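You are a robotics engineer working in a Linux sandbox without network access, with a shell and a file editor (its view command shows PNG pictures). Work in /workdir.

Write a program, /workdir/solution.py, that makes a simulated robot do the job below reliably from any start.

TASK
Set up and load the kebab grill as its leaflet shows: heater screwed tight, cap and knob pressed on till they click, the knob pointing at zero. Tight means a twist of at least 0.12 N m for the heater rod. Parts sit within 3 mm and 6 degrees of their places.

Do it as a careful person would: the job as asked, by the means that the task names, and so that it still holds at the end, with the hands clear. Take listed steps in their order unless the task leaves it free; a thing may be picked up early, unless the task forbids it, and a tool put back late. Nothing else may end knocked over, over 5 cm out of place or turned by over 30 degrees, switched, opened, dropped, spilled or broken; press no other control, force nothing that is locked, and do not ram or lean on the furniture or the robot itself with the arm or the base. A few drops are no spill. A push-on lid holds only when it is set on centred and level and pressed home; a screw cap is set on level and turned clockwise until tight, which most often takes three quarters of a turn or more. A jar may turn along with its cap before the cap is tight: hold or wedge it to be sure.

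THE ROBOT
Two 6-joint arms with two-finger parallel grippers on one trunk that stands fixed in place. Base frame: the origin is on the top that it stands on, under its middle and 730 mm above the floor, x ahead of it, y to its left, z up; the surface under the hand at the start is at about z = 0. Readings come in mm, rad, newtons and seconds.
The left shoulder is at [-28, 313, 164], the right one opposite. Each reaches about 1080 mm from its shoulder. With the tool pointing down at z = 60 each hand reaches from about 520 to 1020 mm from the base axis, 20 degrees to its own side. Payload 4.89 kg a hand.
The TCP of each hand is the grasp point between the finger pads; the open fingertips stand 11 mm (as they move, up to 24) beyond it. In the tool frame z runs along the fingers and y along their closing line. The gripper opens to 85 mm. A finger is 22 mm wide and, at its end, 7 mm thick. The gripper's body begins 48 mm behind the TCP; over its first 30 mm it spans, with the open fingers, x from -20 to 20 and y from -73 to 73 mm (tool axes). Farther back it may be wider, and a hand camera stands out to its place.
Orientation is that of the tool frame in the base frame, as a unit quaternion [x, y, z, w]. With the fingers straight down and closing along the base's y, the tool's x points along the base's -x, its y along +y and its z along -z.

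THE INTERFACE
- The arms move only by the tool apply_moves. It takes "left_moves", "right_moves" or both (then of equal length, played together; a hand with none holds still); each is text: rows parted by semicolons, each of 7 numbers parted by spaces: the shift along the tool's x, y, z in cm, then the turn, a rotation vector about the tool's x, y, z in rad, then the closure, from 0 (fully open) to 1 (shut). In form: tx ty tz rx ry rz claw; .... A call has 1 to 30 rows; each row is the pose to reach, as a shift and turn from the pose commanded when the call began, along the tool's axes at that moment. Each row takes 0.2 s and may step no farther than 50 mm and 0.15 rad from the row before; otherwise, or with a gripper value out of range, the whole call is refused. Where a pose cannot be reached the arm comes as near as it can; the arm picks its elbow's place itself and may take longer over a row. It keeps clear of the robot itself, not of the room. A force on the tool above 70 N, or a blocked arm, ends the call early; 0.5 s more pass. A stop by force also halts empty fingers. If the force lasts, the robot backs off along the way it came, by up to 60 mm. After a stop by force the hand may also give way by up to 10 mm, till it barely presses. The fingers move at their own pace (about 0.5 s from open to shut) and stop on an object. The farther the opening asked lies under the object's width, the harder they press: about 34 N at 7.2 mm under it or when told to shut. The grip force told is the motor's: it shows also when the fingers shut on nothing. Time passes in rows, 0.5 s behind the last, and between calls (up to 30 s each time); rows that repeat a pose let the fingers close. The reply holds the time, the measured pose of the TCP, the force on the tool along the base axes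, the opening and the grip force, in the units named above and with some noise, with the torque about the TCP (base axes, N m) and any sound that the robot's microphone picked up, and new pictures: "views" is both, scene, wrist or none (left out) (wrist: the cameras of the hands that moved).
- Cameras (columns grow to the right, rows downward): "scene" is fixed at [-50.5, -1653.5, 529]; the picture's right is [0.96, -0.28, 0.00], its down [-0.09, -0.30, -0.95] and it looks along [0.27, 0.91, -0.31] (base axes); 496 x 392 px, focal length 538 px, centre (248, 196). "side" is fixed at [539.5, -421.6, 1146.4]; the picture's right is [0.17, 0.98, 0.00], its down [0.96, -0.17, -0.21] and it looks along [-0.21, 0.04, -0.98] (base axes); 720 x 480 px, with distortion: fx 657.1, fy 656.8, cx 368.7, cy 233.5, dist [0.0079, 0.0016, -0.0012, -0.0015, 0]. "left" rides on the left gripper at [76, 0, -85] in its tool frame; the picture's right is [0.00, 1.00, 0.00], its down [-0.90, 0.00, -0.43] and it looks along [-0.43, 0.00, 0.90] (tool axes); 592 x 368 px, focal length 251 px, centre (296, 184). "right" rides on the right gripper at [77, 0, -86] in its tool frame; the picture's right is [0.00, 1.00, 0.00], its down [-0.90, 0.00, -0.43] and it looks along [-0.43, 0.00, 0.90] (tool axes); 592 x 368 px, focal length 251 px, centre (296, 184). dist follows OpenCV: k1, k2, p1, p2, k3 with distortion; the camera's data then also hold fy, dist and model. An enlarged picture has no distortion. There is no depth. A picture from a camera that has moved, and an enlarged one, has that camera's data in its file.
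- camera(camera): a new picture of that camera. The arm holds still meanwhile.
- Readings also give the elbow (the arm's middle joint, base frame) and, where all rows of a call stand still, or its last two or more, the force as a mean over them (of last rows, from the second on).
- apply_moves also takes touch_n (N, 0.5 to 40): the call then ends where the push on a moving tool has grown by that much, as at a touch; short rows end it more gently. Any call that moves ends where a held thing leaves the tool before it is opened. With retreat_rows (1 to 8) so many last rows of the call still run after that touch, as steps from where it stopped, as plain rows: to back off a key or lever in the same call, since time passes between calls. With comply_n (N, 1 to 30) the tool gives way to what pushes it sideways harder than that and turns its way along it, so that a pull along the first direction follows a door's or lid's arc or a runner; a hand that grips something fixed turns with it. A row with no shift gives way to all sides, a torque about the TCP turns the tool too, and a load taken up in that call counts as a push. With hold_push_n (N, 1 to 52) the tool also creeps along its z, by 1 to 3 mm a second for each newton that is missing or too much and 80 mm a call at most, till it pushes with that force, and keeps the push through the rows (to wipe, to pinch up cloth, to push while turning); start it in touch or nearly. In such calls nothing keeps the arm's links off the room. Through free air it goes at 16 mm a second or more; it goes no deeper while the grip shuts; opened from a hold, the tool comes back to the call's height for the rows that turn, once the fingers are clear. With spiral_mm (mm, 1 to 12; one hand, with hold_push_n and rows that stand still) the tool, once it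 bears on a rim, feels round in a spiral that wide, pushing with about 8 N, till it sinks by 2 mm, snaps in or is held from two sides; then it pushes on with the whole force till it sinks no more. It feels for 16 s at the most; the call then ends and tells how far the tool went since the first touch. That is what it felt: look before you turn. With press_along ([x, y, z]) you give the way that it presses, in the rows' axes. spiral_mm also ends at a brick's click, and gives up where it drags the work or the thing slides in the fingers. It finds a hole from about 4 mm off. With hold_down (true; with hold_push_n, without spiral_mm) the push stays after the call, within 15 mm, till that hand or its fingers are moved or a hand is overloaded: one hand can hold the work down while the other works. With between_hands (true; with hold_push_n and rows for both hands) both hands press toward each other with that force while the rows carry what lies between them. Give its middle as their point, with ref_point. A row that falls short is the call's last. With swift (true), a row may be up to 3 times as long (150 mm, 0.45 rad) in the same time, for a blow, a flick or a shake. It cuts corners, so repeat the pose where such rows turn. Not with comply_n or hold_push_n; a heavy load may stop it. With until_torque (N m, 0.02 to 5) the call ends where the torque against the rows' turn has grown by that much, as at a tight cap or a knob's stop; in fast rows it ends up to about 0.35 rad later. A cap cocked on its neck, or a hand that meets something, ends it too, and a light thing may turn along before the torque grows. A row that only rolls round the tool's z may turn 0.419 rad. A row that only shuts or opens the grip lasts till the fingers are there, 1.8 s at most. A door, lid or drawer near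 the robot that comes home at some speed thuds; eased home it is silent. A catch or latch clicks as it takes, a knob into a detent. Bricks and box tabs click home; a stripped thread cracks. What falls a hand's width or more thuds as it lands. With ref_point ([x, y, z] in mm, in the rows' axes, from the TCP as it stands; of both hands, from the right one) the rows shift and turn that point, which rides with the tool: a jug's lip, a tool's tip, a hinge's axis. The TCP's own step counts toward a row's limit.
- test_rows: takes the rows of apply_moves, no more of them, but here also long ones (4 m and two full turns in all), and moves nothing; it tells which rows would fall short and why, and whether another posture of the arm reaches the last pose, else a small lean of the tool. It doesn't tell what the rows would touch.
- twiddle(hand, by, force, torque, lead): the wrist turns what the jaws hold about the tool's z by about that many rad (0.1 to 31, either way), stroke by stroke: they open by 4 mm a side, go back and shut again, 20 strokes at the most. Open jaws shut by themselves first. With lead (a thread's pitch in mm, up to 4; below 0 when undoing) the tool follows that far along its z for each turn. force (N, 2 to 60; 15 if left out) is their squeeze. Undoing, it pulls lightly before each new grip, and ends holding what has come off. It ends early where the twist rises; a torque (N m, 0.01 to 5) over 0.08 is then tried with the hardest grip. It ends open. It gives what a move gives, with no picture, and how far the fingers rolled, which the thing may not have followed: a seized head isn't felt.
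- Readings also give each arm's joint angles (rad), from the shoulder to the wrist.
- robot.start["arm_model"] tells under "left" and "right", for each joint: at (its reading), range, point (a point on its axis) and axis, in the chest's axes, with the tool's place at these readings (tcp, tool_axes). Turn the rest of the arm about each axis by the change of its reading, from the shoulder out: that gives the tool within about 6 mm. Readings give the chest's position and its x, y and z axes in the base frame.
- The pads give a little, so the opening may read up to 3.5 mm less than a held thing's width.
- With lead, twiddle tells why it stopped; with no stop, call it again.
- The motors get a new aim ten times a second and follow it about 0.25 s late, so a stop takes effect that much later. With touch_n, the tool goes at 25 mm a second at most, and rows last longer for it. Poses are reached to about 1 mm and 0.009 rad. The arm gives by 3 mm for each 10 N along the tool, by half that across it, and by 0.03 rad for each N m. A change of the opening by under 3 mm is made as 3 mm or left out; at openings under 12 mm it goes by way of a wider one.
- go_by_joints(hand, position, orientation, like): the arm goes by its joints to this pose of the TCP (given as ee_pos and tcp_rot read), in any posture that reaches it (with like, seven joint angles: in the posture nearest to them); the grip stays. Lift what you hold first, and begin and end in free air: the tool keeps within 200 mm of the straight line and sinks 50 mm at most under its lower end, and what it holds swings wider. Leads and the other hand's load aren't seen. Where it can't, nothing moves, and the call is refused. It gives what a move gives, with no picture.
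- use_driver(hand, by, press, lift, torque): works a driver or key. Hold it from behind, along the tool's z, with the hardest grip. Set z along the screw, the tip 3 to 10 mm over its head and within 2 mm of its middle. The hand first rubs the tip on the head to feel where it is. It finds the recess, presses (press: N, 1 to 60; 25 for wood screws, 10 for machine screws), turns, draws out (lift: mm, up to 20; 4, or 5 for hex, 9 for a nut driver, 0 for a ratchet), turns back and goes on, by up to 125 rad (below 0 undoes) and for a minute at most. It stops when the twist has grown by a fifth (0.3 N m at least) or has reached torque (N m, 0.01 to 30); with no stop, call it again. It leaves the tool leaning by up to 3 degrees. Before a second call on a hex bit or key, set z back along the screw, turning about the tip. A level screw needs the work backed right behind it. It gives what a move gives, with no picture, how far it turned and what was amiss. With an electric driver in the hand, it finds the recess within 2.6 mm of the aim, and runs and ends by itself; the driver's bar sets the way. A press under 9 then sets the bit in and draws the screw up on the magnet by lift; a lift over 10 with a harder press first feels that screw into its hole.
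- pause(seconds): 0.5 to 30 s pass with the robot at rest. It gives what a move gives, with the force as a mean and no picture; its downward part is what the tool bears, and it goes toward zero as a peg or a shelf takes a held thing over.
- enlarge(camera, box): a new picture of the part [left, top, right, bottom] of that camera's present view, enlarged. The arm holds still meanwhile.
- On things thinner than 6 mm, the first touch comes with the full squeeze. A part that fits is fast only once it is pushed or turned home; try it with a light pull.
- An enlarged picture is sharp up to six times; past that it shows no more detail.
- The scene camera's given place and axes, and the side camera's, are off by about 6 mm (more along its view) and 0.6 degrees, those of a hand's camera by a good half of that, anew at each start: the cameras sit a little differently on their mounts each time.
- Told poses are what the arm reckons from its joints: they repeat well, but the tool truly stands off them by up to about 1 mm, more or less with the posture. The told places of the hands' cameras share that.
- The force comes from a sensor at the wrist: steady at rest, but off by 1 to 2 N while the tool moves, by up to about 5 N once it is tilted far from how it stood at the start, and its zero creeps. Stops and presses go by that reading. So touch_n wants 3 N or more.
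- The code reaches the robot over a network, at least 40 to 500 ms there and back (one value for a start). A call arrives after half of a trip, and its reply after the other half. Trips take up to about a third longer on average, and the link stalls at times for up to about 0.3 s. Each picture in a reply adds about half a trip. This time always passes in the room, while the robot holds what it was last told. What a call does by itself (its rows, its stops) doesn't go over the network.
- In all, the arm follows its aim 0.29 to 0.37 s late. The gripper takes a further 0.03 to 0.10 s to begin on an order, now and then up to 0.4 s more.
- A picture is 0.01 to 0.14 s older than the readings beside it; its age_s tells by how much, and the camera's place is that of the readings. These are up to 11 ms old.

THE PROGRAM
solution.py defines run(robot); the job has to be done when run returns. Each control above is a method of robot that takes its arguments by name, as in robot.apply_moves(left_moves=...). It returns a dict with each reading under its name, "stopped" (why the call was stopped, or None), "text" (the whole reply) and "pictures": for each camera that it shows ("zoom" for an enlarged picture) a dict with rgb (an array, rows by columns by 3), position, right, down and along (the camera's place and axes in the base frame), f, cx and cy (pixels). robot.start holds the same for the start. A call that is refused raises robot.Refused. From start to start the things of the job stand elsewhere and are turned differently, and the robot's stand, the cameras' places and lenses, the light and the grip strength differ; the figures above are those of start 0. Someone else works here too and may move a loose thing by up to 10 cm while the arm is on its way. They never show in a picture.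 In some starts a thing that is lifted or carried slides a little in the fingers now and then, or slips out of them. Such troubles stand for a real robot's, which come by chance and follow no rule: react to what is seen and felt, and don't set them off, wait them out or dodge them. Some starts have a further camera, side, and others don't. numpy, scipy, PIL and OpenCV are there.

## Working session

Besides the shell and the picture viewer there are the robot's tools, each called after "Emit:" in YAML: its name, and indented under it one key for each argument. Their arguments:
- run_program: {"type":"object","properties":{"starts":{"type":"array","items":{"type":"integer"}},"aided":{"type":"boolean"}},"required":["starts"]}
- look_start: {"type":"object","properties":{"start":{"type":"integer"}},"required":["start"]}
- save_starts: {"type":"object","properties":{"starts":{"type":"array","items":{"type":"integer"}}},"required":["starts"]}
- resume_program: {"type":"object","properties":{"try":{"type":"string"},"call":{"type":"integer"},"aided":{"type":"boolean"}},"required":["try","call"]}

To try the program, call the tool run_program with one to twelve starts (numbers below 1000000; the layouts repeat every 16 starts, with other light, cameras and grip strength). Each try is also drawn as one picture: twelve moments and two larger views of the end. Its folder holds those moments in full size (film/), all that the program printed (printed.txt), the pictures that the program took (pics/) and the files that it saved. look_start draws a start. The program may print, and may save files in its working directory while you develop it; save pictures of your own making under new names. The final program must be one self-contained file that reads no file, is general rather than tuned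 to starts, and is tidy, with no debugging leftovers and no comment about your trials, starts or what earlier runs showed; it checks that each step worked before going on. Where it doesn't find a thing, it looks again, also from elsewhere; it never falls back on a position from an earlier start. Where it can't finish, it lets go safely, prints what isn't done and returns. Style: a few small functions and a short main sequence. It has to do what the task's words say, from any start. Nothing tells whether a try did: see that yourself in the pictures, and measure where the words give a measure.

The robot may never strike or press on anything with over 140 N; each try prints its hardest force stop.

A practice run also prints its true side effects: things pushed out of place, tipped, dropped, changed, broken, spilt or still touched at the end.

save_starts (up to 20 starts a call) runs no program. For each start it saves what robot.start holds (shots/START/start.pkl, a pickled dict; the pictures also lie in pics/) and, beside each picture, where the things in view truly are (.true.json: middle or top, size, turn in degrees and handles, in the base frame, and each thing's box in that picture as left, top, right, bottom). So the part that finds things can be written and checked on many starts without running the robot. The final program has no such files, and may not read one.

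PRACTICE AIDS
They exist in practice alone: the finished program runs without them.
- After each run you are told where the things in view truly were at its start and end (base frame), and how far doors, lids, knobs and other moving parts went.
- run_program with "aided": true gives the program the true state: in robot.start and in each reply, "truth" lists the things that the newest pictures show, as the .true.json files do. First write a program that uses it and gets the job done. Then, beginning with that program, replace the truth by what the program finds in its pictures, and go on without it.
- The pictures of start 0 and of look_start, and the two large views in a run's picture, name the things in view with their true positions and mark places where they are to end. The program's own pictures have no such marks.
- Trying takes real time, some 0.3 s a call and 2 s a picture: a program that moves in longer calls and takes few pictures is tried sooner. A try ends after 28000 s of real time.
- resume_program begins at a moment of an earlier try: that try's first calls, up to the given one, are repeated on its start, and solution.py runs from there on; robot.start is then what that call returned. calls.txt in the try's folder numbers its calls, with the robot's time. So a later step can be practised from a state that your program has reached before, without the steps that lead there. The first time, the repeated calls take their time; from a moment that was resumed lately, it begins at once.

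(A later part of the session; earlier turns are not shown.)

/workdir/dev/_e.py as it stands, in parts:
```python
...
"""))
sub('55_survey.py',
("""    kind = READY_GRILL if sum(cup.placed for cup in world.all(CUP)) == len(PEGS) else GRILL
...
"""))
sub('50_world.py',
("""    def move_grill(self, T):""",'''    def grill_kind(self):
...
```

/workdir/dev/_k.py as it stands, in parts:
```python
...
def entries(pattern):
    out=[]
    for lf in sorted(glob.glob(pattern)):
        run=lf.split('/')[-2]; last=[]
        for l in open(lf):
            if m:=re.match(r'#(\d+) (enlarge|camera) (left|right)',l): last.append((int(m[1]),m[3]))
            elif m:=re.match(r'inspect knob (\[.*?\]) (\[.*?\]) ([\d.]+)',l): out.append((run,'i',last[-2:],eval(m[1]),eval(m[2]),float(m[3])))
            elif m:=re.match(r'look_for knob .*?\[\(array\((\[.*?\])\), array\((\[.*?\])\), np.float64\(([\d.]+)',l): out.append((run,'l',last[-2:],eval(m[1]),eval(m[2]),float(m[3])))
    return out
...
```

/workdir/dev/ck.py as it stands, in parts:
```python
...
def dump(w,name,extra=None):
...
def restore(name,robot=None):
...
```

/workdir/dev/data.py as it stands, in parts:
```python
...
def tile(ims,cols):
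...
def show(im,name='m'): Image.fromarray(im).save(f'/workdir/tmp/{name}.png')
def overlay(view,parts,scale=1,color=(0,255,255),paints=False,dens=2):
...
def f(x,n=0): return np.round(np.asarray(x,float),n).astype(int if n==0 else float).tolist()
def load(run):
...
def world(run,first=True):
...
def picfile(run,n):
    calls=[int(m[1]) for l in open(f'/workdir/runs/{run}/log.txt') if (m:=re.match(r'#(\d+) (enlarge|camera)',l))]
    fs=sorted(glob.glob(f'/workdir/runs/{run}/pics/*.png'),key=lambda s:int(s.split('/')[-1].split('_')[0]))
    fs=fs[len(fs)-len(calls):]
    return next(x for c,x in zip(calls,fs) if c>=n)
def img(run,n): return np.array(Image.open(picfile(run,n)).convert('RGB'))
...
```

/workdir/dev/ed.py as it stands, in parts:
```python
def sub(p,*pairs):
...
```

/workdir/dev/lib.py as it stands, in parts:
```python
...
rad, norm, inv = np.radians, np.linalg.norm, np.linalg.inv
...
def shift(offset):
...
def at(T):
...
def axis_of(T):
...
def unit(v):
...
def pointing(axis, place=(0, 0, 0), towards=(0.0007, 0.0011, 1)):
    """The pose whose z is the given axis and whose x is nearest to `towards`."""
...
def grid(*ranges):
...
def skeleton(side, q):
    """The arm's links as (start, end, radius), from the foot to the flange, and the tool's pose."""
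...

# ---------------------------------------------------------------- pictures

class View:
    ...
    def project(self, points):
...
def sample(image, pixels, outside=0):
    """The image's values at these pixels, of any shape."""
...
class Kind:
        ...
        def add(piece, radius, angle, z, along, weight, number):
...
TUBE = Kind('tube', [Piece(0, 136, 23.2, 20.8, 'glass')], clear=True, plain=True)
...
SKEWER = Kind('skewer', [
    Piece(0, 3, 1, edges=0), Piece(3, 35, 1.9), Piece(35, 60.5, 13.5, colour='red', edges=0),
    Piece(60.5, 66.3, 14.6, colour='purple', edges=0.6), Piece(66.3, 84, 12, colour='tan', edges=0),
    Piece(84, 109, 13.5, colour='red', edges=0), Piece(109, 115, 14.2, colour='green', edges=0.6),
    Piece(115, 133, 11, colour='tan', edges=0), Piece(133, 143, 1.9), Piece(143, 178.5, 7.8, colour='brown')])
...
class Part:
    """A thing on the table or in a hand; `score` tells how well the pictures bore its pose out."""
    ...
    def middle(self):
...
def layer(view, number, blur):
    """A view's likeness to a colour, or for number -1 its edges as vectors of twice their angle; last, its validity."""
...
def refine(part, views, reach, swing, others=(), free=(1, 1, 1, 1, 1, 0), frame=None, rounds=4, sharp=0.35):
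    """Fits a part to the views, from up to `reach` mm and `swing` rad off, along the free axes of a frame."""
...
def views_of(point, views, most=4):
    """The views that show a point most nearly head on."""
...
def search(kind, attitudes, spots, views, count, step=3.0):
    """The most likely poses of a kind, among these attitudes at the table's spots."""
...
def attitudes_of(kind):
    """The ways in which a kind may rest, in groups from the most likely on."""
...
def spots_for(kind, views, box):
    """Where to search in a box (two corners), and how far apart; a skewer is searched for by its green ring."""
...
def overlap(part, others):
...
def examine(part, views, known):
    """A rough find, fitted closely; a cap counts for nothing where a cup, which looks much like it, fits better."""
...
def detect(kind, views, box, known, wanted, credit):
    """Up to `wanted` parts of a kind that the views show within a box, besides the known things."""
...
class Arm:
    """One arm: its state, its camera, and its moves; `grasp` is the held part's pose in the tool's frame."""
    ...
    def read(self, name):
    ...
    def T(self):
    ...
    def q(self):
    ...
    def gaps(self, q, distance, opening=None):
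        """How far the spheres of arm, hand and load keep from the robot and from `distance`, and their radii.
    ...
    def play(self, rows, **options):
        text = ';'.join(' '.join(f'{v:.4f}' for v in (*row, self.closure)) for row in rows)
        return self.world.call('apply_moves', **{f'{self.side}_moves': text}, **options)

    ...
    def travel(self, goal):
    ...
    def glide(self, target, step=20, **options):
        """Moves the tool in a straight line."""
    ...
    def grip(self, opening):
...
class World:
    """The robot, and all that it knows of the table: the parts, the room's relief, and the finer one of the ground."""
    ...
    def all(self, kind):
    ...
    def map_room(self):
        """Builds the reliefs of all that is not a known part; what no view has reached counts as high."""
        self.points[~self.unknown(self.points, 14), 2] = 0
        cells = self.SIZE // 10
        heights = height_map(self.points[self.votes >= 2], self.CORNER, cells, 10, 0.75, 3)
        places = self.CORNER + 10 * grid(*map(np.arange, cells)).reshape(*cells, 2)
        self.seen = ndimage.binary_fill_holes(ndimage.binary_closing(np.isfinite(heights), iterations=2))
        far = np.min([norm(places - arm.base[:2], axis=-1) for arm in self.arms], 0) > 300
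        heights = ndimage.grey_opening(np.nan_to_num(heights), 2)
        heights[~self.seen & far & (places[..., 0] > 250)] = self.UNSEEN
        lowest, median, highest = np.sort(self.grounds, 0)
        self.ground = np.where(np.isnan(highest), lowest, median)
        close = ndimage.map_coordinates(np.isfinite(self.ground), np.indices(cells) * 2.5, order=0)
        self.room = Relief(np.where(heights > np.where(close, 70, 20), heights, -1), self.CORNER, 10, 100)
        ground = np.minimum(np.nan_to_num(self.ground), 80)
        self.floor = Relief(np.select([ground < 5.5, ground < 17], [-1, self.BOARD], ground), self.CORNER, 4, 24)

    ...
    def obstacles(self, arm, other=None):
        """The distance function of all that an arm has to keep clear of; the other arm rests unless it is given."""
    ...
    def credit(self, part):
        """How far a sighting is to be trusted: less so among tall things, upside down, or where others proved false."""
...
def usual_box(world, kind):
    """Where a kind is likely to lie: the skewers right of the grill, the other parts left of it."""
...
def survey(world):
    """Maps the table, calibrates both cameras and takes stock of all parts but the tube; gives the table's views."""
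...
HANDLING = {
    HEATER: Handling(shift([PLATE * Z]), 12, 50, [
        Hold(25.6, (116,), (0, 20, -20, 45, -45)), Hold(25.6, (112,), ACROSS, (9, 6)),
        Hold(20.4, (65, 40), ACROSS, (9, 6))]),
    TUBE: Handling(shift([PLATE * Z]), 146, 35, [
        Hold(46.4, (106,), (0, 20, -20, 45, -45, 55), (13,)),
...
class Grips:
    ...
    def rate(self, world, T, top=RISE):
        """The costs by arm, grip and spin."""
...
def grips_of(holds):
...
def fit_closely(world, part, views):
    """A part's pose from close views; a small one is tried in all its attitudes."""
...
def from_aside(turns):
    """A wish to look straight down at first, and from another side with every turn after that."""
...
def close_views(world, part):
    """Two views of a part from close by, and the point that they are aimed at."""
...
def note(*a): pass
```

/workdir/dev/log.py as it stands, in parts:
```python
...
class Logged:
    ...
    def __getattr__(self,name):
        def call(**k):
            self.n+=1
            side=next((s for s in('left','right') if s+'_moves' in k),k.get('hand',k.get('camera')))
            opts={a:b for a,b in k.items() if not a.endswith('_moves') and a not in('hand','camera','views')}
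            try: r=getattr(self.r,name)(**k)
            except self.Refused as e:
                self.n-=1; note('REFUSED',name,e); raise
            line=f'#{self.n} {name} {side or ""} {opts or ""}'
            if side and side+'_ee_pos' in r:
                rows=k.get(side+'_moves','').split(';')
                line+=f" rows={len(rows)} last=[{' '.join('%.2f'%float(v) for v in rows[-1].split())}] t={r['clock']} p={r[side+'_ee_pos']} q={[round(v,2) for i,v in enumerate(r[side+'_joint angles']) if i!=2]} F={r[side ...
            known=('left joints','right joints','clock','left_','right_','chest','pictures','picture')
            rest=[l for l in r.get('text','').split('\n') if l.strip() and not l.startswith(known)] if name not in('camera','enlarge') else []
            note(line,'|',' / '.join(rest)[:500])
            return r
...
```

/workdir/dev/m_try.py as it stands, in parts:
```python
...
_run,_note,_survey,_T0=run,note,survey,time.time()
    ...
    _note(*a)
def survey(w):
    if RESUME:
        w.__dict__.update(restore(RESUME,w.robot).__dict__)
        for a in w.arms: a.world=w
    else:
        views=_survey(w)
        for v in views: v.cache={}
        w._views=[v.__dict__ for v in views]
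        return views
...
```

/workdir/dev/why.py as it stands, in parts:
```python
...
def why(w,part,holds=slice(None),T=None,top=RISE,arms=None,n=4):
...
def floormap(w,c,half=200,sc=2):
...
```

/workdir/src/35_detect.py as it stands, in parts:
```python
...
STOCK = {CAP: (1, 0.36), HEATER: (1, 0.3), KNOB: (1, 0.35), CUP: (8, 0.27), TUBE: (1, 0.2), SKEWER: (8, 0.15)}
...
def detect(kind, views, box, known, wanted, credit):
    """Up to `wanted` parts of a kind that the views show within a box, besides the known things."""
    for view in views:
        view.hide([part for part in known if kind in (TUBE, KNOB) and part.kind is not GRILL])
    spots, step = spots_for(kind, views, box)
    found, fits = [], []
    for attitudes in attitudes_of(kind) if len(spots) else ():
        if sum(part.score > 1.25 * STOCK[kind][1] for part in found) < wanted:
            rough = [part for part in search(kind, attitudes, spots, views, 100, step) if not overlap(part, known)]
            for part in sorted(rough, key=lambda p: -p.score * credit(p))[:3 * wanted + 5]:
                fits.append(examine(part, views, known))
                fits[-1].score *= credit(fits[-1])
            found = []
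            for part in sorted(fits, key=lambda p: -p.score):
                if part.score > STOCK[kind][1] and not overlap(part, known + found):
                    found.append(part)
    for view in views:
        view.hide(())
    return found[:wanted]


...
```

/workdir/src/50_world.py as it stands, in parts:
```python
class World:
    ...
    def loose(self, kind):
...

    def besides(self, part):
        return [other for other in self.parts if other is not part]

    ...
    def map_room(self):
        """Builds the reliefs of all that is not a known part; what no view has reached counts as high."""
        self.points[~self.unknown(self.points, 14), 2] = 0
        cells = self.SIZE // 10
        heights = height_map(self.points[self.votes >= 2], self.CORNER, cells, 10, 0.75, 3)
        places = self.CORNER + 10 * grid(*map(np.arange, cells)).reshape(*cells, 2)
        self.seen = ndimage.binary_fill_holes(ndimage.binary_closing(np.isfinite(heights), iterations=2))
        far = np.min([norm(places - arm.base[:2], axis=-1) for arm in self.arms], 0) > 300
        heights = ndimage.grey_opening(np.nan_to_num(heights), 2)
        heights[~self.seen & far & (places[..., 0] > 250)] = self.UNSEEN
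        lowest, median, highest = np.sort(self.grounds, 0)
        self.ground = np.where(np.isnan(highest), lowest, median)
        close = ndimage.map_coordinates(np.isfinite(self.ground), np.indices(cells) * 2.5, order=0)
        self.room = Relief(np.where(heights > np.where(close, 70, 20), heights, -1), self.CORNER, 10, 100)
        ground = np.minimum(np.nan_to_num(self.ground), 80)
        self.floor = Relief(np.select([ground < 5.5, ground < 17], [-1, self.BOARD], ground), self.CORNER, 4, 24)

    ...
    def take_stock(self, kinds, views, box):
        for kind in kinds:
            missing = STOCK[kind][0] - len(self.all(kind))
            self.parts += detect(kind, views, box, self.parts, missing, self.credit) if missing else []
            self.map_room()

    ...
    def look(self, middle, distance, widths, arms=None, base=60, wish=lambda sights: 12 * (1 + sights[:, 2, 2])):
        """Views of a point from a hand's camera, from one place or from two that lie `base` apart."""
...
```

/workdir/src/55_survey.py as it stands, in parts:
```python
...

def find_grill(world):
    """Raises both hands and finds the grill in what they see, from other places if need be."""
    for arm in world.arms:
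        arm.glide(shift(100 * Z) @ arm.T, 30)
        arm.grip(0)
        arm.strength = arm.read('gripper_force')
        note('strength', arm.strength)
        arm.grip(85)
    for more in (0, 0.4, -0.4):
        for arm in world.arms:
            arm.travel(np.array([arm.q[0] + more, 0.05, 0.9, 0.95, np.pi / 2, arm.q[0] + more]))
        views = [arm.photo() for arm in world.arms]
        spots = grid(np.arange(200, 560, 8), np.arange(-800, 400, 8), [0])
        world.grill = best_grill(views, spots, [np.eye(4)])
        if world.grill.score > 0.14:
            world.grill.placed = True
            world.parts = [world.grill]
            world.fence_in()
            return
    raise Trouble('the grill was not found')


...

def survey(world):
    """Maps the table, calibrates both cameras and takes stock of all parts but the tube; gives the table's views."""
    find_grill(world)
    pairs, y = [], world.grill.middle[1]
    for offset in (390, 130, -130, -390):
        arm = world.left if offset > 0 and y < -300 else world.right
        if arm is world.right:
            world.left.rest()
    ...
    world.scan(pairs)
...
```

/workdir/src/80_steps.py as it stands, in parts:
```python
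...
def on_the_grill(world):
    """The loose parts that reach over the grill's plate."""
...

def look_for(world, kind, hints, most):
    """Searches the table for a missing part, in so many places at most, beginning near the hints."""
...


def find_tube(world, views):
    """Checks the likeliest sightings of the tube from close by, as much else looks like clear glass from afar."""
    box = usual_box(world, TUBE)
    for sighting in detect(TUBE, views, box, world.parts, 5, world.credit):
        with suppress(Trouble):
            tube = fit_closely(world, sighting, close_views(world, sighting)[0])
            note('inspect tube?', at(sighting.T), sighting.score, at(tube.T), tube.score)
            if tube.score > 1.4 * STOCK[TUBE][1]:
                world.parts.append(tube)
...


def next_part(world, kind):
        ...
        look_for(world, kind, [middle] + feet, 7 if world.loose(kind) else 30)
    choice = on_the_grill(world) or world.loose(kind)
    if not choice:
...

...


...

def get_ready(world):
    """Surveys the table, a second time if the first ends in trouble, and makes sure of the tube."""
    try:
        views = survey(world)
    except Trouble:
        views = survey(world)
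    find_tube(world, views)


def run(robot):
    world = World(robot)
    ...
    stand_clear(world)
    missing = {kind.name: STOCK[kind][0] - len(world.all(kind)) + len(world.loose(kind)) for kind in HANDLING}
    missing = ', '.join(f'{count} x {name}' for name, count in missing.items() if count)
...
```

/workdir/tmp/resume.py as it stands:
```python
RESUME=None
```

```bash
cd /workdir/dev; cat > replay.py <<'E'
from data import *
import lib,traceback
class End(Exception): pass
class Replay:
    class Refused(Exception): pass
    def __init__(s,run,last):
        s.run,s.n,s.last=run,0,last
        s.L={int(m[1]):l for l in open(f'/workdir/runs/{run}/log.txt') if (m:=re.match(r'#(\d+) ',l))}
        s.start={'pictures':{}}
        for side in('left','right'):
            j=json.load(open(f'/workdir/start0/pics/000_{side}.json')); j['rgb']=np.zeros((368,592,3),np.uint8); s.start['pictures'][side]=j
            s.start.update(s.state(next(l for l in s.L.values() if f'apply_moves {side}' in l)))
    def state(s,l):
        m=re.match(r'#\d+ apply_moves (\w+).* p=(\[.*?\]) q=(\[.*?\]) F=(\[.*?\]).* o=([\d.]+) g=([\d.]+)',l); side=m[1]; q=eval(m[3])
        return {side+'_ee_pos':eval(m[2]),side+'_joint angles':np.insert(q,2,0),side+'_tcp_rot':Rotation.from_matrix(skeleton(side,q)[1][:3,:3]).as_quat(),side+'_opening':float(m[5]),side+'_gripper_force':float(m[6]),side+'_ft_force':eval(m[4])}
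    def __getattr__(s,name):
        def call(**a):
            s.n+=1
            if s.n>s.last: raise End(name)
            l=s.L[s.n]; assert l.split()[1]==name,(l,name); r={'stopped':None}
            if name=='apply_moves': r.update(s.state(l))
            elif name in('camera','enlarge'):
                fn=picfile(s.run,s.n); j=json.load(open(fn[:-4]+'.json')); j['rgb']=img(s.run,s.n); r['pictures']={'zoom':j,a['camera']:j}
            return r
        return call
def replay(run,last):
    w=World(Replay(run,last))
    def follow(self,path,speed=32):
        r=self.world.robot
        if r.n>=r.last: raise End('follow')
        while r.n<r.last and re.match(rf'#\d+ apply_moves {self.side} +rows=(?!1 )',r.L[r.n+1]): self.world.call('apply_moves')
    Arm.follow=follow
    try: survey(w)
    except Exception: print(traceback.format_exc()[-700:])
    return w
E
cat > _a.py <<'E'
from replay import *
from why import *
w=replay('049_start129',53)
print(w.robot.n,at(w.grill.T),w.grill.score,[(p.kind.name,f(p.middle)) for p in w.parts])
dump(w,'/workdir/tmp/w129.pkl')
show(floormap(w,np.array([250,0,0]),500,1))
E
python3 _a.py
```

```text
, world.right) + calibrate(world, world.left)
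            ~~~~~~~~~^^^^^^^^^^^^^^^^^^^^
  File "/workdir/dev/lib.py", line 1122, in calibrate
    views += world.look(middle, 230 + 110 * (k % 2), [390], [arm], 0,
             ~~~~~~~~~~^^^^^^^^^^^^^^^^^^^^^^^^^^^^^^^^^^^^^^^^^^^^^^
                        lambda sights: 12 * norm(rotvec(inv(wanted) @ sights), axis=1))
                        ^^^^^^^^^^^^^^^^^^^^^^^^^^^^^^^^^^^^^^^^^^^^^^^^^^^^^^^^^^^^^^^
  File "/workdir/dev/lib.py", line 1034, in look
    arm.travel(q[0])
    ~~~~~~~~~~^^^^^^
  File "/workdir/dev/lib.py", line 820, in travel
    raise Trouble(f'no free way for the {self.side} arm')
lib.Trouble: no free way for the right arm

53 [387.25   6.17   0.  ] 0.2895822088887677 [('grill', [387, 6, 38]), ('cap', [433, 251, 20]), ('heater', [432, 386, 80]), ('knob', [461, 182, 20]), ('cup', [346, 485, 9]), ('cup', [109, 288, 5]), ('cup', [245, 161, 20]), ('cup', [339, 378, 22]), ('cup', [215, 400, 15]), ('cup', [243, 305, 17]), ('cup', [321, 162, 21]), ('cup', [329, 235, 20]), ('tube', [433, 316, 76])]
```

View /workdir/tmp/m.png

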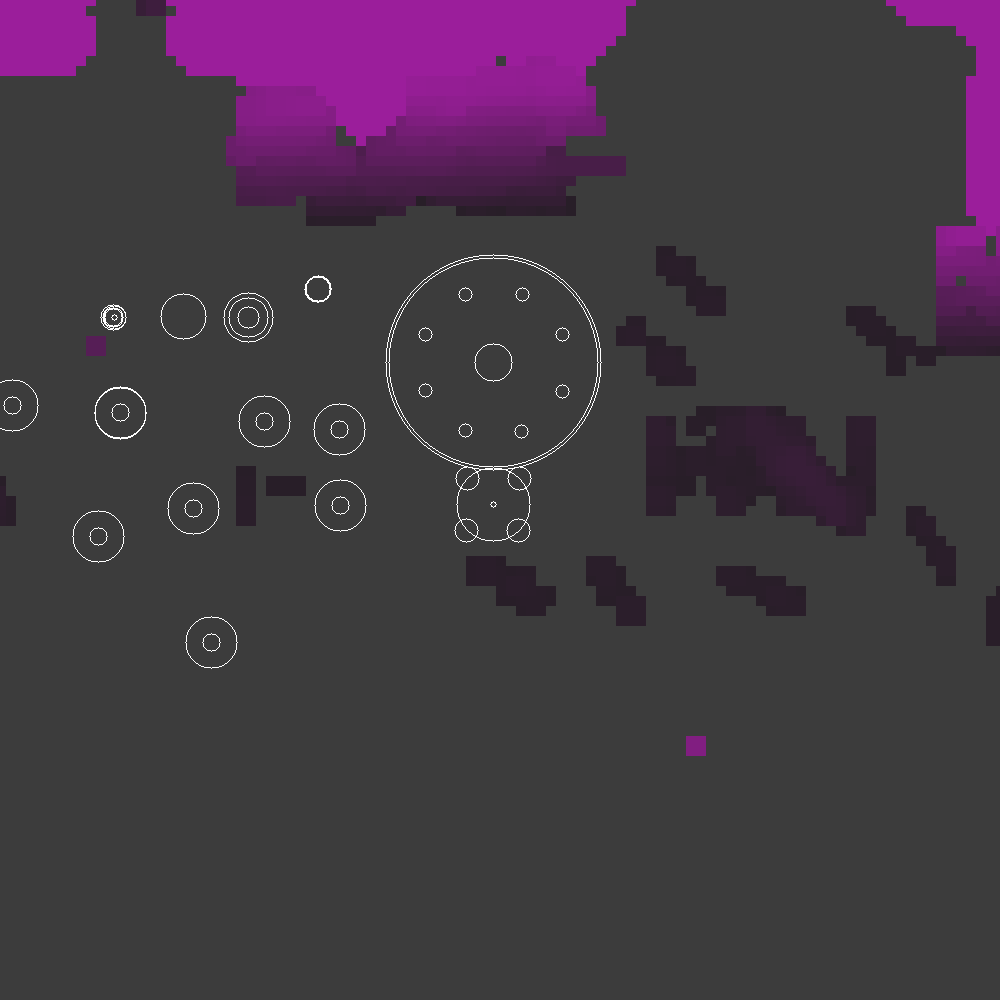

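```bash
cd /workdir/dev; cat > _a.py <<'E'
from why import *
def blobs(w):
    h=w.room.heights; lab,n=ndimage.label(h>70,np.ones((3,3))); out=[]
    for k in range(1,n+1):
        m=lab==k
        if m.sum()<=16:
            c=np.argwhere(m).mean(0)*10+w.CORNER
            pts=(np.abs(w.points[:,:2]-c).max(1)<15)&(w.votes>=2)
            out.append((int(m.sum()),int(h[m].max()),f(c),int((pts&(w.points[:,2]>70)).sum()),int((pts&(w.points[:,2]<20)).sum())))
    return out
w=restore('/workdir/tmp/w129.pkl'); print(blobs(w))
a=w.right; D=w.obstacles(a); g=a.gaps(a.q[None],D)[0][0]; print(a.q,g.min(),g.argmin())
for r in sorted(glob.glob('/workdir/runs/04[6-9]*')):
    r=r.split('/')[-1]
    try: w,_=world(r)
    except Exception: continue
    print(r[-7:],' '.join(f'{a}c{b}@{c[0]},{c[1]}:{d}/{e}' for a,b,c,d,e in blobs(w)))
E
python3 _a.py
```

```text
[(4, 198, [5, -195], 91, 251), (4, 113, [405, 405], 66, 118)]
[ 0.07 -0.52  1.67  1.13  1.83 -1.5 ] 4.0068359375 2
start33 6c87@-45,570:43/0
start36 
start38 
start43 6c77@320,85:172/59
start53 
start58 4c74@695,-55:93/264
tart102 10c98@315,465:153/0
tart104 
tart107 
tart109 
tart110 4c72@-155,205:31/0 4c127@5,65:79/125
tart111 
tart112 
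tart114 
tart115 4c156@-85,-835:23/0 4c344@235,-15:239/243 4c122@445,-135:76/192
tart117 
tart119 4c337@235,-15:233/314 4c72@735,-275:45/138 6c112@750,-875:92/108
tart124 4c329@235,35:254/491
tart128 
tart133 4c246@185,-145:159/383
tart136 4c314@215,-935:132/253
tart140 4c70@-155,205:44/0 4c323@225,35:282/538 4c73@745,245:81/152 4c76@755,295:67/149
tart141 6c96@265,-960:103/89 6c286@440,-635:307/553 10c91@750,-715:147/158
```

```bash
cd /workdir/dev; python3 - <<'E'
from ed import sub
sub('50_world.py',("""        heights = ndimage.grey_opening(np.nan_to_num(heights), 2)
""","""        heights = ndimage.grey_opening(np.nan_to_num(heights), 2)
        patches = ndimage.label(heights > 70)[0]
        heights[(np.bincount(patches.ravel())[patches] < 10) & (heights > 180)] = 0
"""),
('''"""Builds the reliefs of all that is not a known part; what no view has reached counts as high."""''',
'''"""Builds the reliefs of all that is not a known part, less high specks; what no view has reached is high."""'''))
sub('55_survey.py',('''def find_grill(world):
    """Raises both hands and finds the grill in what they see, from other places if need be."""
    for arm in world.arms:
        arm.glide(shift(100 * Z) @ arm.T, 30)
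        arm.grip(0)
        arm.strength = arm.read('gripper_force')
        note('strength', arm.strength)
        arm.grip(85)
    for more in (0, 0.4, -0.4):
        for arm in world.arms:
            arm.travel(np.array([arm.q[0] + more, 0.05, 0.9, 0.95, np.pi / 2, arm.q[0] + more]))
''','''def find_grill(world, yaws):
    """Finds the grill from high above, with the shoulders at these yaws, or at others if need be."""
    for more in (0, 0.4, -0.4):
        for arm, yaw in zip(world.arms, np.add(yaws, more)):
            arm.travel(np.array([yaw, 0.05, 0.9, 0.95, np.pi / 2, yaw]))
'''),
('''def survey(world):''','''def survey(world, yaws):'''),("    find_grill(world)\n","    find_grill(world, yaws)\n"))
sub('80_steps.py',('''    """Surveys the table, a second time if the first ends in trouble, and makes sure of the tube."""
    try:
        views = survey(world)
    except Trouble:
        views = survey(world)
''','''    """Raises the hands, measures their strength, surveys the table (twice if need be) and makes sure of the tube."""
    for arm in world.arms:
        arm.glide(shift(100 * Z) @ arm.T, 30)
        arm.grip(0)
        arm.strength = arm.read('gripper_force')
        note('strength', arm.strength)
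        arm.grip(85)
    yaws = [arm.q[0] for arm in world.arms]
    try:
        views = survey(world, yaws)
    except Trouble as trouble:
        note('!!', world.robot.n, 'survey', trouble)
        views = survey(world, yaws)
'''))
E
cd ..; for m in m_try m_x m_y; do python3 - <<E
p='/workdir/dev/$m.py'; s=open(p).read()
s=s.replace("def survey(w):","def survey(w,yaws):").replace("_survey(w)","_survey(w,yaws)")
s=s.replace("def run(robot):","_get_ready=get_ready\ndef get_ready(w): survey(w,None) if RESUME else _get_ready(w)\ndef run(robot):")
open(p,'w').write(s)
E
done; dev/go.sh; cd dev; cat > _a.py <<'E'
from why import *
r='049_start136'
w,_=world(r,1007)
p=w.loose(SKEWER)[0]; print(at(p.T),axis_of(p.T),at(w.grill.T))
why(w,p,arms=[w.right],n=6)
g=grips_of(HANDLING[SKEWER].holds); c=g.rate(w,p.T); print(np.isfinite(c).sum(),c.min())
im=floormap(w,p.middle,200,2)
ns=[int(m[1]) for l in open(f'/workdir/runs/{r}/log.txt') if (m:=re.match(r'#(\d+) (enlarge|camera)',l)) and 1000<int(m[1])<1008]
show(tile([im,np.vstack([img(r,n) for n in ns[-2:]])],2))
E
python3 _a.py
```

```text
[  22.6  -784.19   14.6 ] [ 1.   -0.08  0.  ] [ 339.41 -431.36    0.  ]
right down 1100 ik 980 yaw 56 [-1.25, 3.0]
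    -0.5 [-0.76, 0.06, -0.64] [145, 40, 10, 7, 16] {'floor': (-0.5, 78)}
    -1.6 [-0.76, 0.06, -0.64] [145, 40, 12, 7, 16] {'floor': (-1.6, 78)}
    -2.0 [-0.83, 0.07, -0.56] [145, 34, 10, 7, 16] {'self': (-2.0, 89)}
    -2.3 [-0.83, 0.07, -0.56] [145, 34, 12, 7, 16] {'self': (-2.0, 89), 'floor': (-2.3, 78)}
    -3.0 [-0.76, 0.06, -0.64] [145, 40, 10, 14, 16] {'floor': (-3.0, 78)}
    -4.2 [-0.83, 0.07, -0.56] [145, 34, 10, 14, 16] {'self': (-2.0, 89), 'floor': (-4.2, 78)}
0 inf
```

View /workdir/tmp/m.png

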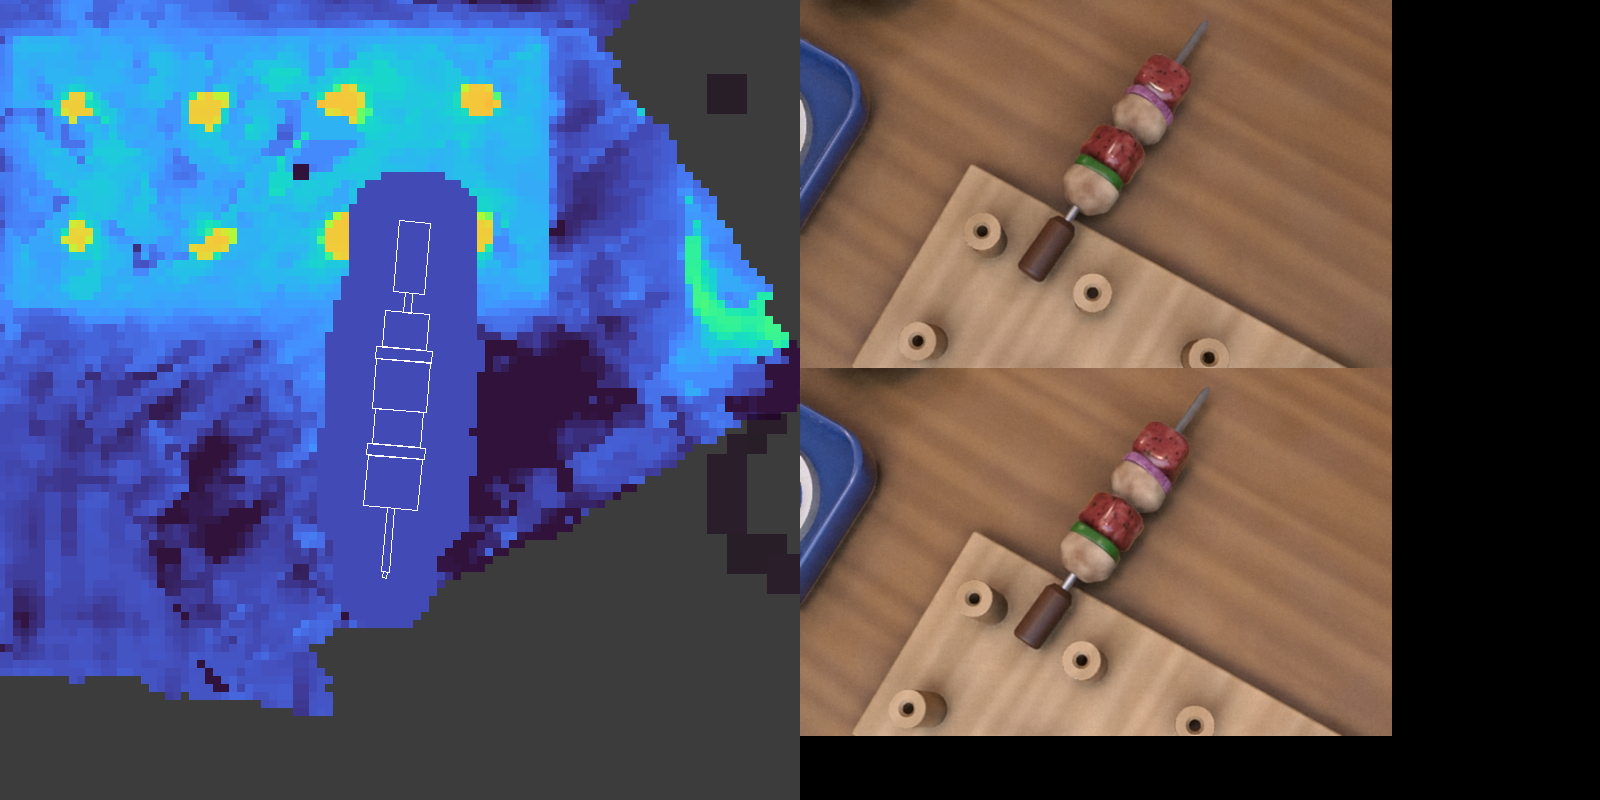

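```bash
cd /workdir; grep -n "^look_for\|^== skewer\|^== cup 0" runs/049_start136/log.txt | sed -E 's/np.float64//g; s/array//g' | cut -c1-150 | head -30; cd dev; cat > _a.py <<'E'
from why import *
r='049_start136'
w,views=world(r)
print([(f(p.middle),round(p.score,2)) for p in w.all(SKEWER)])
real=Part(SKEWER,pointing(unit(np.array([1,-0.08,0])),(22.6,-784,14.6)))
ims=[]
for v in views:
    if sample(v.hidden,v.project(real.middle[None]),2)[0]<2: ims.append(overlay(v,w.all(SKEWER)+[real]))
print(len(ims),refine(real,views_of(real.middle,views),9,0.1).score)
show(tile(ims[-4:],2))
E
python3 _a.py
```

```text
669:== cup 0 509 1216
747:== skewer 7 571 1329
821:== skewer 6 629 1454
935:== skewer 5 721 1633
1010:== skewer 4 780 1741
1018:look_for skewer [320.0, -630.93, 0.0] [(([ 382., -918.,  -23.]), ([-0.28,  0.92,  0.27]), (0.16987000318088671))]
1091:== skewer 3 844 1856
1167:== skewer 2 901 1961
1241:== skewer 1 959 2074
1255:== skewer 1 969 2089
1267:look_for skewer [357.41, -835.2, 0.0] []
1274:look_for skewer [400.0, -872.45, 0.0] []
1281:look_for skewer [230.0, -872.45, 0.0] [(([  25., -784.,   15.]), ([ 1.  , -0.08,  0.05]), (0.3952362385783905))]
1292:== skewer 1 997 2118
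1308:== skewer 1 1007 2132
1330:== skewer 1 1023 2151
1352:== skewer 1 1039 2171
1382:== skewer 1 1062 2206
1405:== skewer 1 1079 2230
1428:== skewer 1 1096 2253
[([227, -772, 43], np.float64(0.36)), ([321, -672, 23], np.float64(0.33)), ([388, -618, 13], np.float64(0.32)), ([351, -769, 16], np.float64(0.32)), ([105, -537, 18], np.float64(0.32)), ([122, -679, 15], np.float64(0.32)), ([317, -608, 24], np.float64(0.27))]
8 0.20102228419646376
```

View /workdir/tmp/m.png

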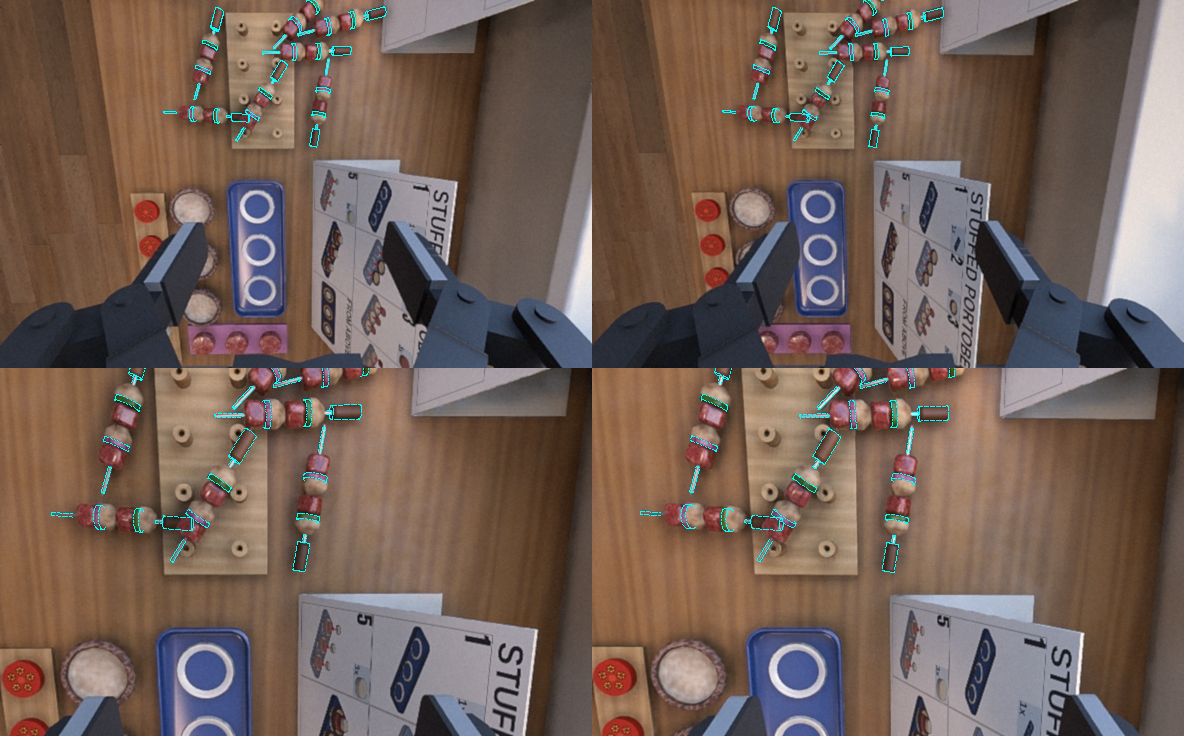

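```bash
cd /workdir/dev; cat > _a.py <<'E'
from why import *
r='049_start136'
w,views=world(r)
real=Part(SKEWER,pointing(unit(np.array([1,-0.08,0])),(22.6,-784,14.6)))
g=at(real.T@shift(112*Z)); box=usual_box(w,SKEWER)
P=g+grid(np.arange(-6,7,3),np.arange(-15,16,3),[0])
print([round(float(sample(layer(v,0,0.6),v.project(P))[:,0].max()),2) for v in views])
spots,step=spots_for(SKEWER,views,box); print(len(spots),(norm(spots-g,axis=1)<25).sum())
known=[p for p in w.parts if p.kind is not SKEWER]
rough=[p for p in search(SKEWER,attitudes_of(SKEWER)[0],spots,views,100,step) if not overlap(p,known)]
print([(k,f(p.middle),round(p.score,2),w.credit(p)) for k,p in enumerate(rough) if norm(p.middle-real.middle)<40],len(rough))
print(f([p.score for p in rough[:32]],2))
for p in rough:
    if norm(p.middle-real.middle)<40: e=examine(p,views,known); print(f(e.middle),f(axis_of(e.T),2),e.score,w.credit(e))
print([(f(p.middle),round(p.score,2)) for p in detect(SKEWER,views,box,w.parts,1,w.credit)])
E
python3 _a.py
```

```text
[0.0, 0.0, 0.0, 0.0, 0.0, 0.0, 0.0, 0.0, 0.19, 0.01, 0.57, 0.01, 0.26, 0.18, 0.75, 0.69]
380 25
[(34, [109, -786, 15], np.float64(0.08), 1), (42, [115, -789, 35], np.float64(0.07), 1), (44, [144, -782, 35], np.float64(0.07), 1), (58, [135, -782, 15], np.float64(0.06), 1), (97, [116, -767, 15], np.float64(0.04), 1)] 100
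[0.28, 0.26, 0.24, 0.24, 0.23, 0.22, 0.22, 0.21, 0.21, 0.21, 0.18, 0.17, 0.17, 0.16, 0.15, 0.14, 0.14, 0.12, 0.12, 0.12, 0.12, 0.11, 0.1, 0.1, 0.09, 0.09, 0.09, 0.09, 0.08, 0.08, 0.08, 0.08]
[113, -790, 17] [0.99, -0.08, 0.06] 0.20091119053315976 1
[113, -790, 18] [1.0, -0.08, 0.06] 0.20070538482163391 1
[144, -787, 35] [-0.29, -0.95, 0.07] 0.06349302946149972 1
[138, -789, 10] [-0.33, -0.94, -0.07] 0.04310494858252964 1
[118, -771, 10] [0.75, -0.62, 0.23] 0.07035370136900332 1
[]
```

```bash
cd /workdir/dev; python3 - <<'E'
from ed import sub
sub('35_detect.py',("""    for attitudes in attitudes_of(kind) if len(spots) else ():
        if sum(part.score > 1.25 * STOCK[kind][1] for part in found) < wanted:
            rough = [part for part in search(kind, attitudes, spots, views, 100, step) if not overlap(part, known)]
            for part in sorted(rough, key=lambda p: -p.score * credit(p))[:3 * wanted + 5]:
                fits.append(examine(part, views, known))
""","""    for attitudes in attitudes_of(kind) * (1 + (kind is SKEWER)) if len(spots) else ():
        sure = [part for part in found if part.score > 1.25 * STOCK[kind][1]]
        if len(sure) < wanted:
            rough = [p for p in search(kind, attitudes, spots, views, 100, step) if not overlap(p, known + sure)]
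            for part in sorted(rough, key=lambda p: -p.score * credit(p))[:3 * wanted + 5]:
                fits.append(examine(part, views, known + sure))
"""),
('''"""Up to `wanted` parts of a kind that the views show within a box, besides the known things."""''',
'''"""Up to `wanted` parts of a kind that the views show within a box, besides the known things.

    Skewers get a second round, for those that lie under others."""'''))
s=open('/workdir/src/80_steps.py').read()
a=s.index("def look_for("); b=s.index("    choice = on_the_grill(world) or")
s=s[:a]+'''def verify(world, sightings):
    """Takes into the stock what is still missing of these sightings, if it also shows from close by."""
    for sighting in (sighting for sighting in sightings if world.missing(sighting.kind)):
        with suppress(Trouble):
            part = fit_closely(world, sighting, close_views(world, sighting)[0])
            note('inspect?', part.kind.name, at(sighting.T), sighting.score, at(part.T), part.score)
            if part.score > STOCK[part.kind][1] * (1.4 if part.kind.clear else 1) and not overlap(part, world.parts):
                world.parts.append(part)
                world.map_room()
            else:
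                world.mirages.append(sighting)


def look_for(world, kind, hints, most):
    """Searches the table for missing parts, in so many places at most, beginning near the hints."""
    places = grid(np.arange(60, 600, 170), world.grill.middle[1] + np.arange(-660, 700, 220), [0])
    places = sorted([*(np.multiply(hints, (1, 1, 0))), *places], key=lambda p: norm((p - hints)[:, :2], axis=1).min())
    for middle in places[:most]:
        if not world.missing(kind):
            return
        with suppress(Trouble):
            views = world.look(middle, 380, [600], wish=from_aside(world.searches))
            note('look_for', kind.name, middle)
            verify(world, detect(kind, views, middle[:2] + [[-190], [190]], world.parts, 2, world.credit))
    world.searches += 1


def next_part(world, kind):
    """The loose part to be moved next: one that is in the way, else one of the kind that lies free and cannot wait."""
    while world.lost:
        part = world.lost.pop()
        look_for(world, part.kind, [part.middle], 5)
    middle = np.r_[np.mean(usual_box(world, kind), 0), 0]
    feet = [arm.base + 110 * unit(middle - arm.base) for arm in world.arms]
    look_for(world, kind, [middle] + feet, 7 if world.loose(kind) else 30)
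'''+s[b:]
open('/workdir/src/80_steps.py','w').write(s)
sub('80_steps.py',("""    find_tube(world, views)
""","""    find_tube(world, views)
"""),("def get_ready(world):",'''def find_tube(world, views):
    """Checks the likeliest sightings of the tube from close by, as much else looks like clear glass from afar."""
    box = usual_box(world, TUBE)
    verify(world, detect(TUBE, views, box, world.parts, 5, world.credit))
    look_for(world, TUBE, [np.r_[np.mean(box, 0), 0]], 12)


def get_ready(world):'''),
("missing = {kind.name: STOCK[kind][0] - len(world.all(kind)) + len(world.loose(kind)) for kind in HANDLING}","missing = {kind.name: world.missing(kind) + len(world.loose(kind)) for kind in HANDLING}"))
sub('50_world.py',("""    def besides(self, part):""","""    def missing(self, kind):
        return STOCK[kind][0] - len(self.all(kind))

    def besides(self, part):"""),
("""            missing = STOCK[kind][0] - len(self.all(kind))
            self.parts += detect(kind, views, box, self.parts, missing, self.credit) if missing else []
""","""            self.parts += detect(kind, views, box, self.parts, self.missing(kind), self.credit)
"""))
E
./go.sh; cat > _a.py <<'E'
from why import *
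for r in ['049_start136','049_start128','049_start133','049_start141','049_start140','048_start112','048_start115','047_start104','047_start107','046_start43','046_start38']:
    w,views=world(r); old=w.all(SKEWER); w.parts=[p for p in w.parts if p.kind is not SKEWER]; t=time.time()
    new=detect(SKEWER,views,usual_box(w,SKEWER),w.parts,8,w.credit)
    print(r,len(old),len(new),f([p.score for p in new],2),[f(p.middle) for p in new if min(norm(p.middle-o.middle) for o in old)>10],round(time.time()-t))
E
python3 _a.py
```

```text
049_start136 7 8 [0.36, 0.36, 0.34, 0.33, 0.32, 0.32, 0.27, 0.27] [[114, -790, 18]] 27
049_start128 7 8 [0.38, 0.36, 0.34, 0.34, 0.33, 0.31, 0.31, 0.31] [[225, -493, 40]] 27
049_start133 8 8 [0.33, 0.3, 0.3, 0.29, 0.29, 0.29, 0.27, 0.27] [] 12
049_start141 8 8 [0.32, 0.32, 0.31, 0.3, 0.3, 0.29, 0.28, 0.23] [] 16
049_start140 8 8 [0.36, 0.32, 0.31, 0.3, 0.25, 0.24, 0.22, 0.2] [[393, -205, 15]] 14
048_start112 8 8 [0.37, 0.36, 0.35, 0.33, 0.32, 0.31, 0.29, 0.25] [[337, -601, 16]] 27
048_start115 8 8 [0.37, 0.37, 0.35, 0.34, 0.34, 0.33, 0.32, 0.31] [] 15
047_start104 8 8 [0.37, 0.35, 0.34, 0.34, 0.34, 0.33, 0.28, 0.26] [] 13
047_start107 8 8 [0.35, 0.34, 0.3, 0.28, 0.27, 0.22, 0.22, 0.2] [[471, -182, 38]] 16
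046_start43 8 8 [0.37, 0.31, 0.3, 0.28, 0.27, 0.23, 0.22, 0.2] [[471, -181, 41]] 13
046_start38 8 8 [0.33, 0.33, 0.32, 0.32, 0.31, 0.3, 0.3, 0.27] [] 15
```

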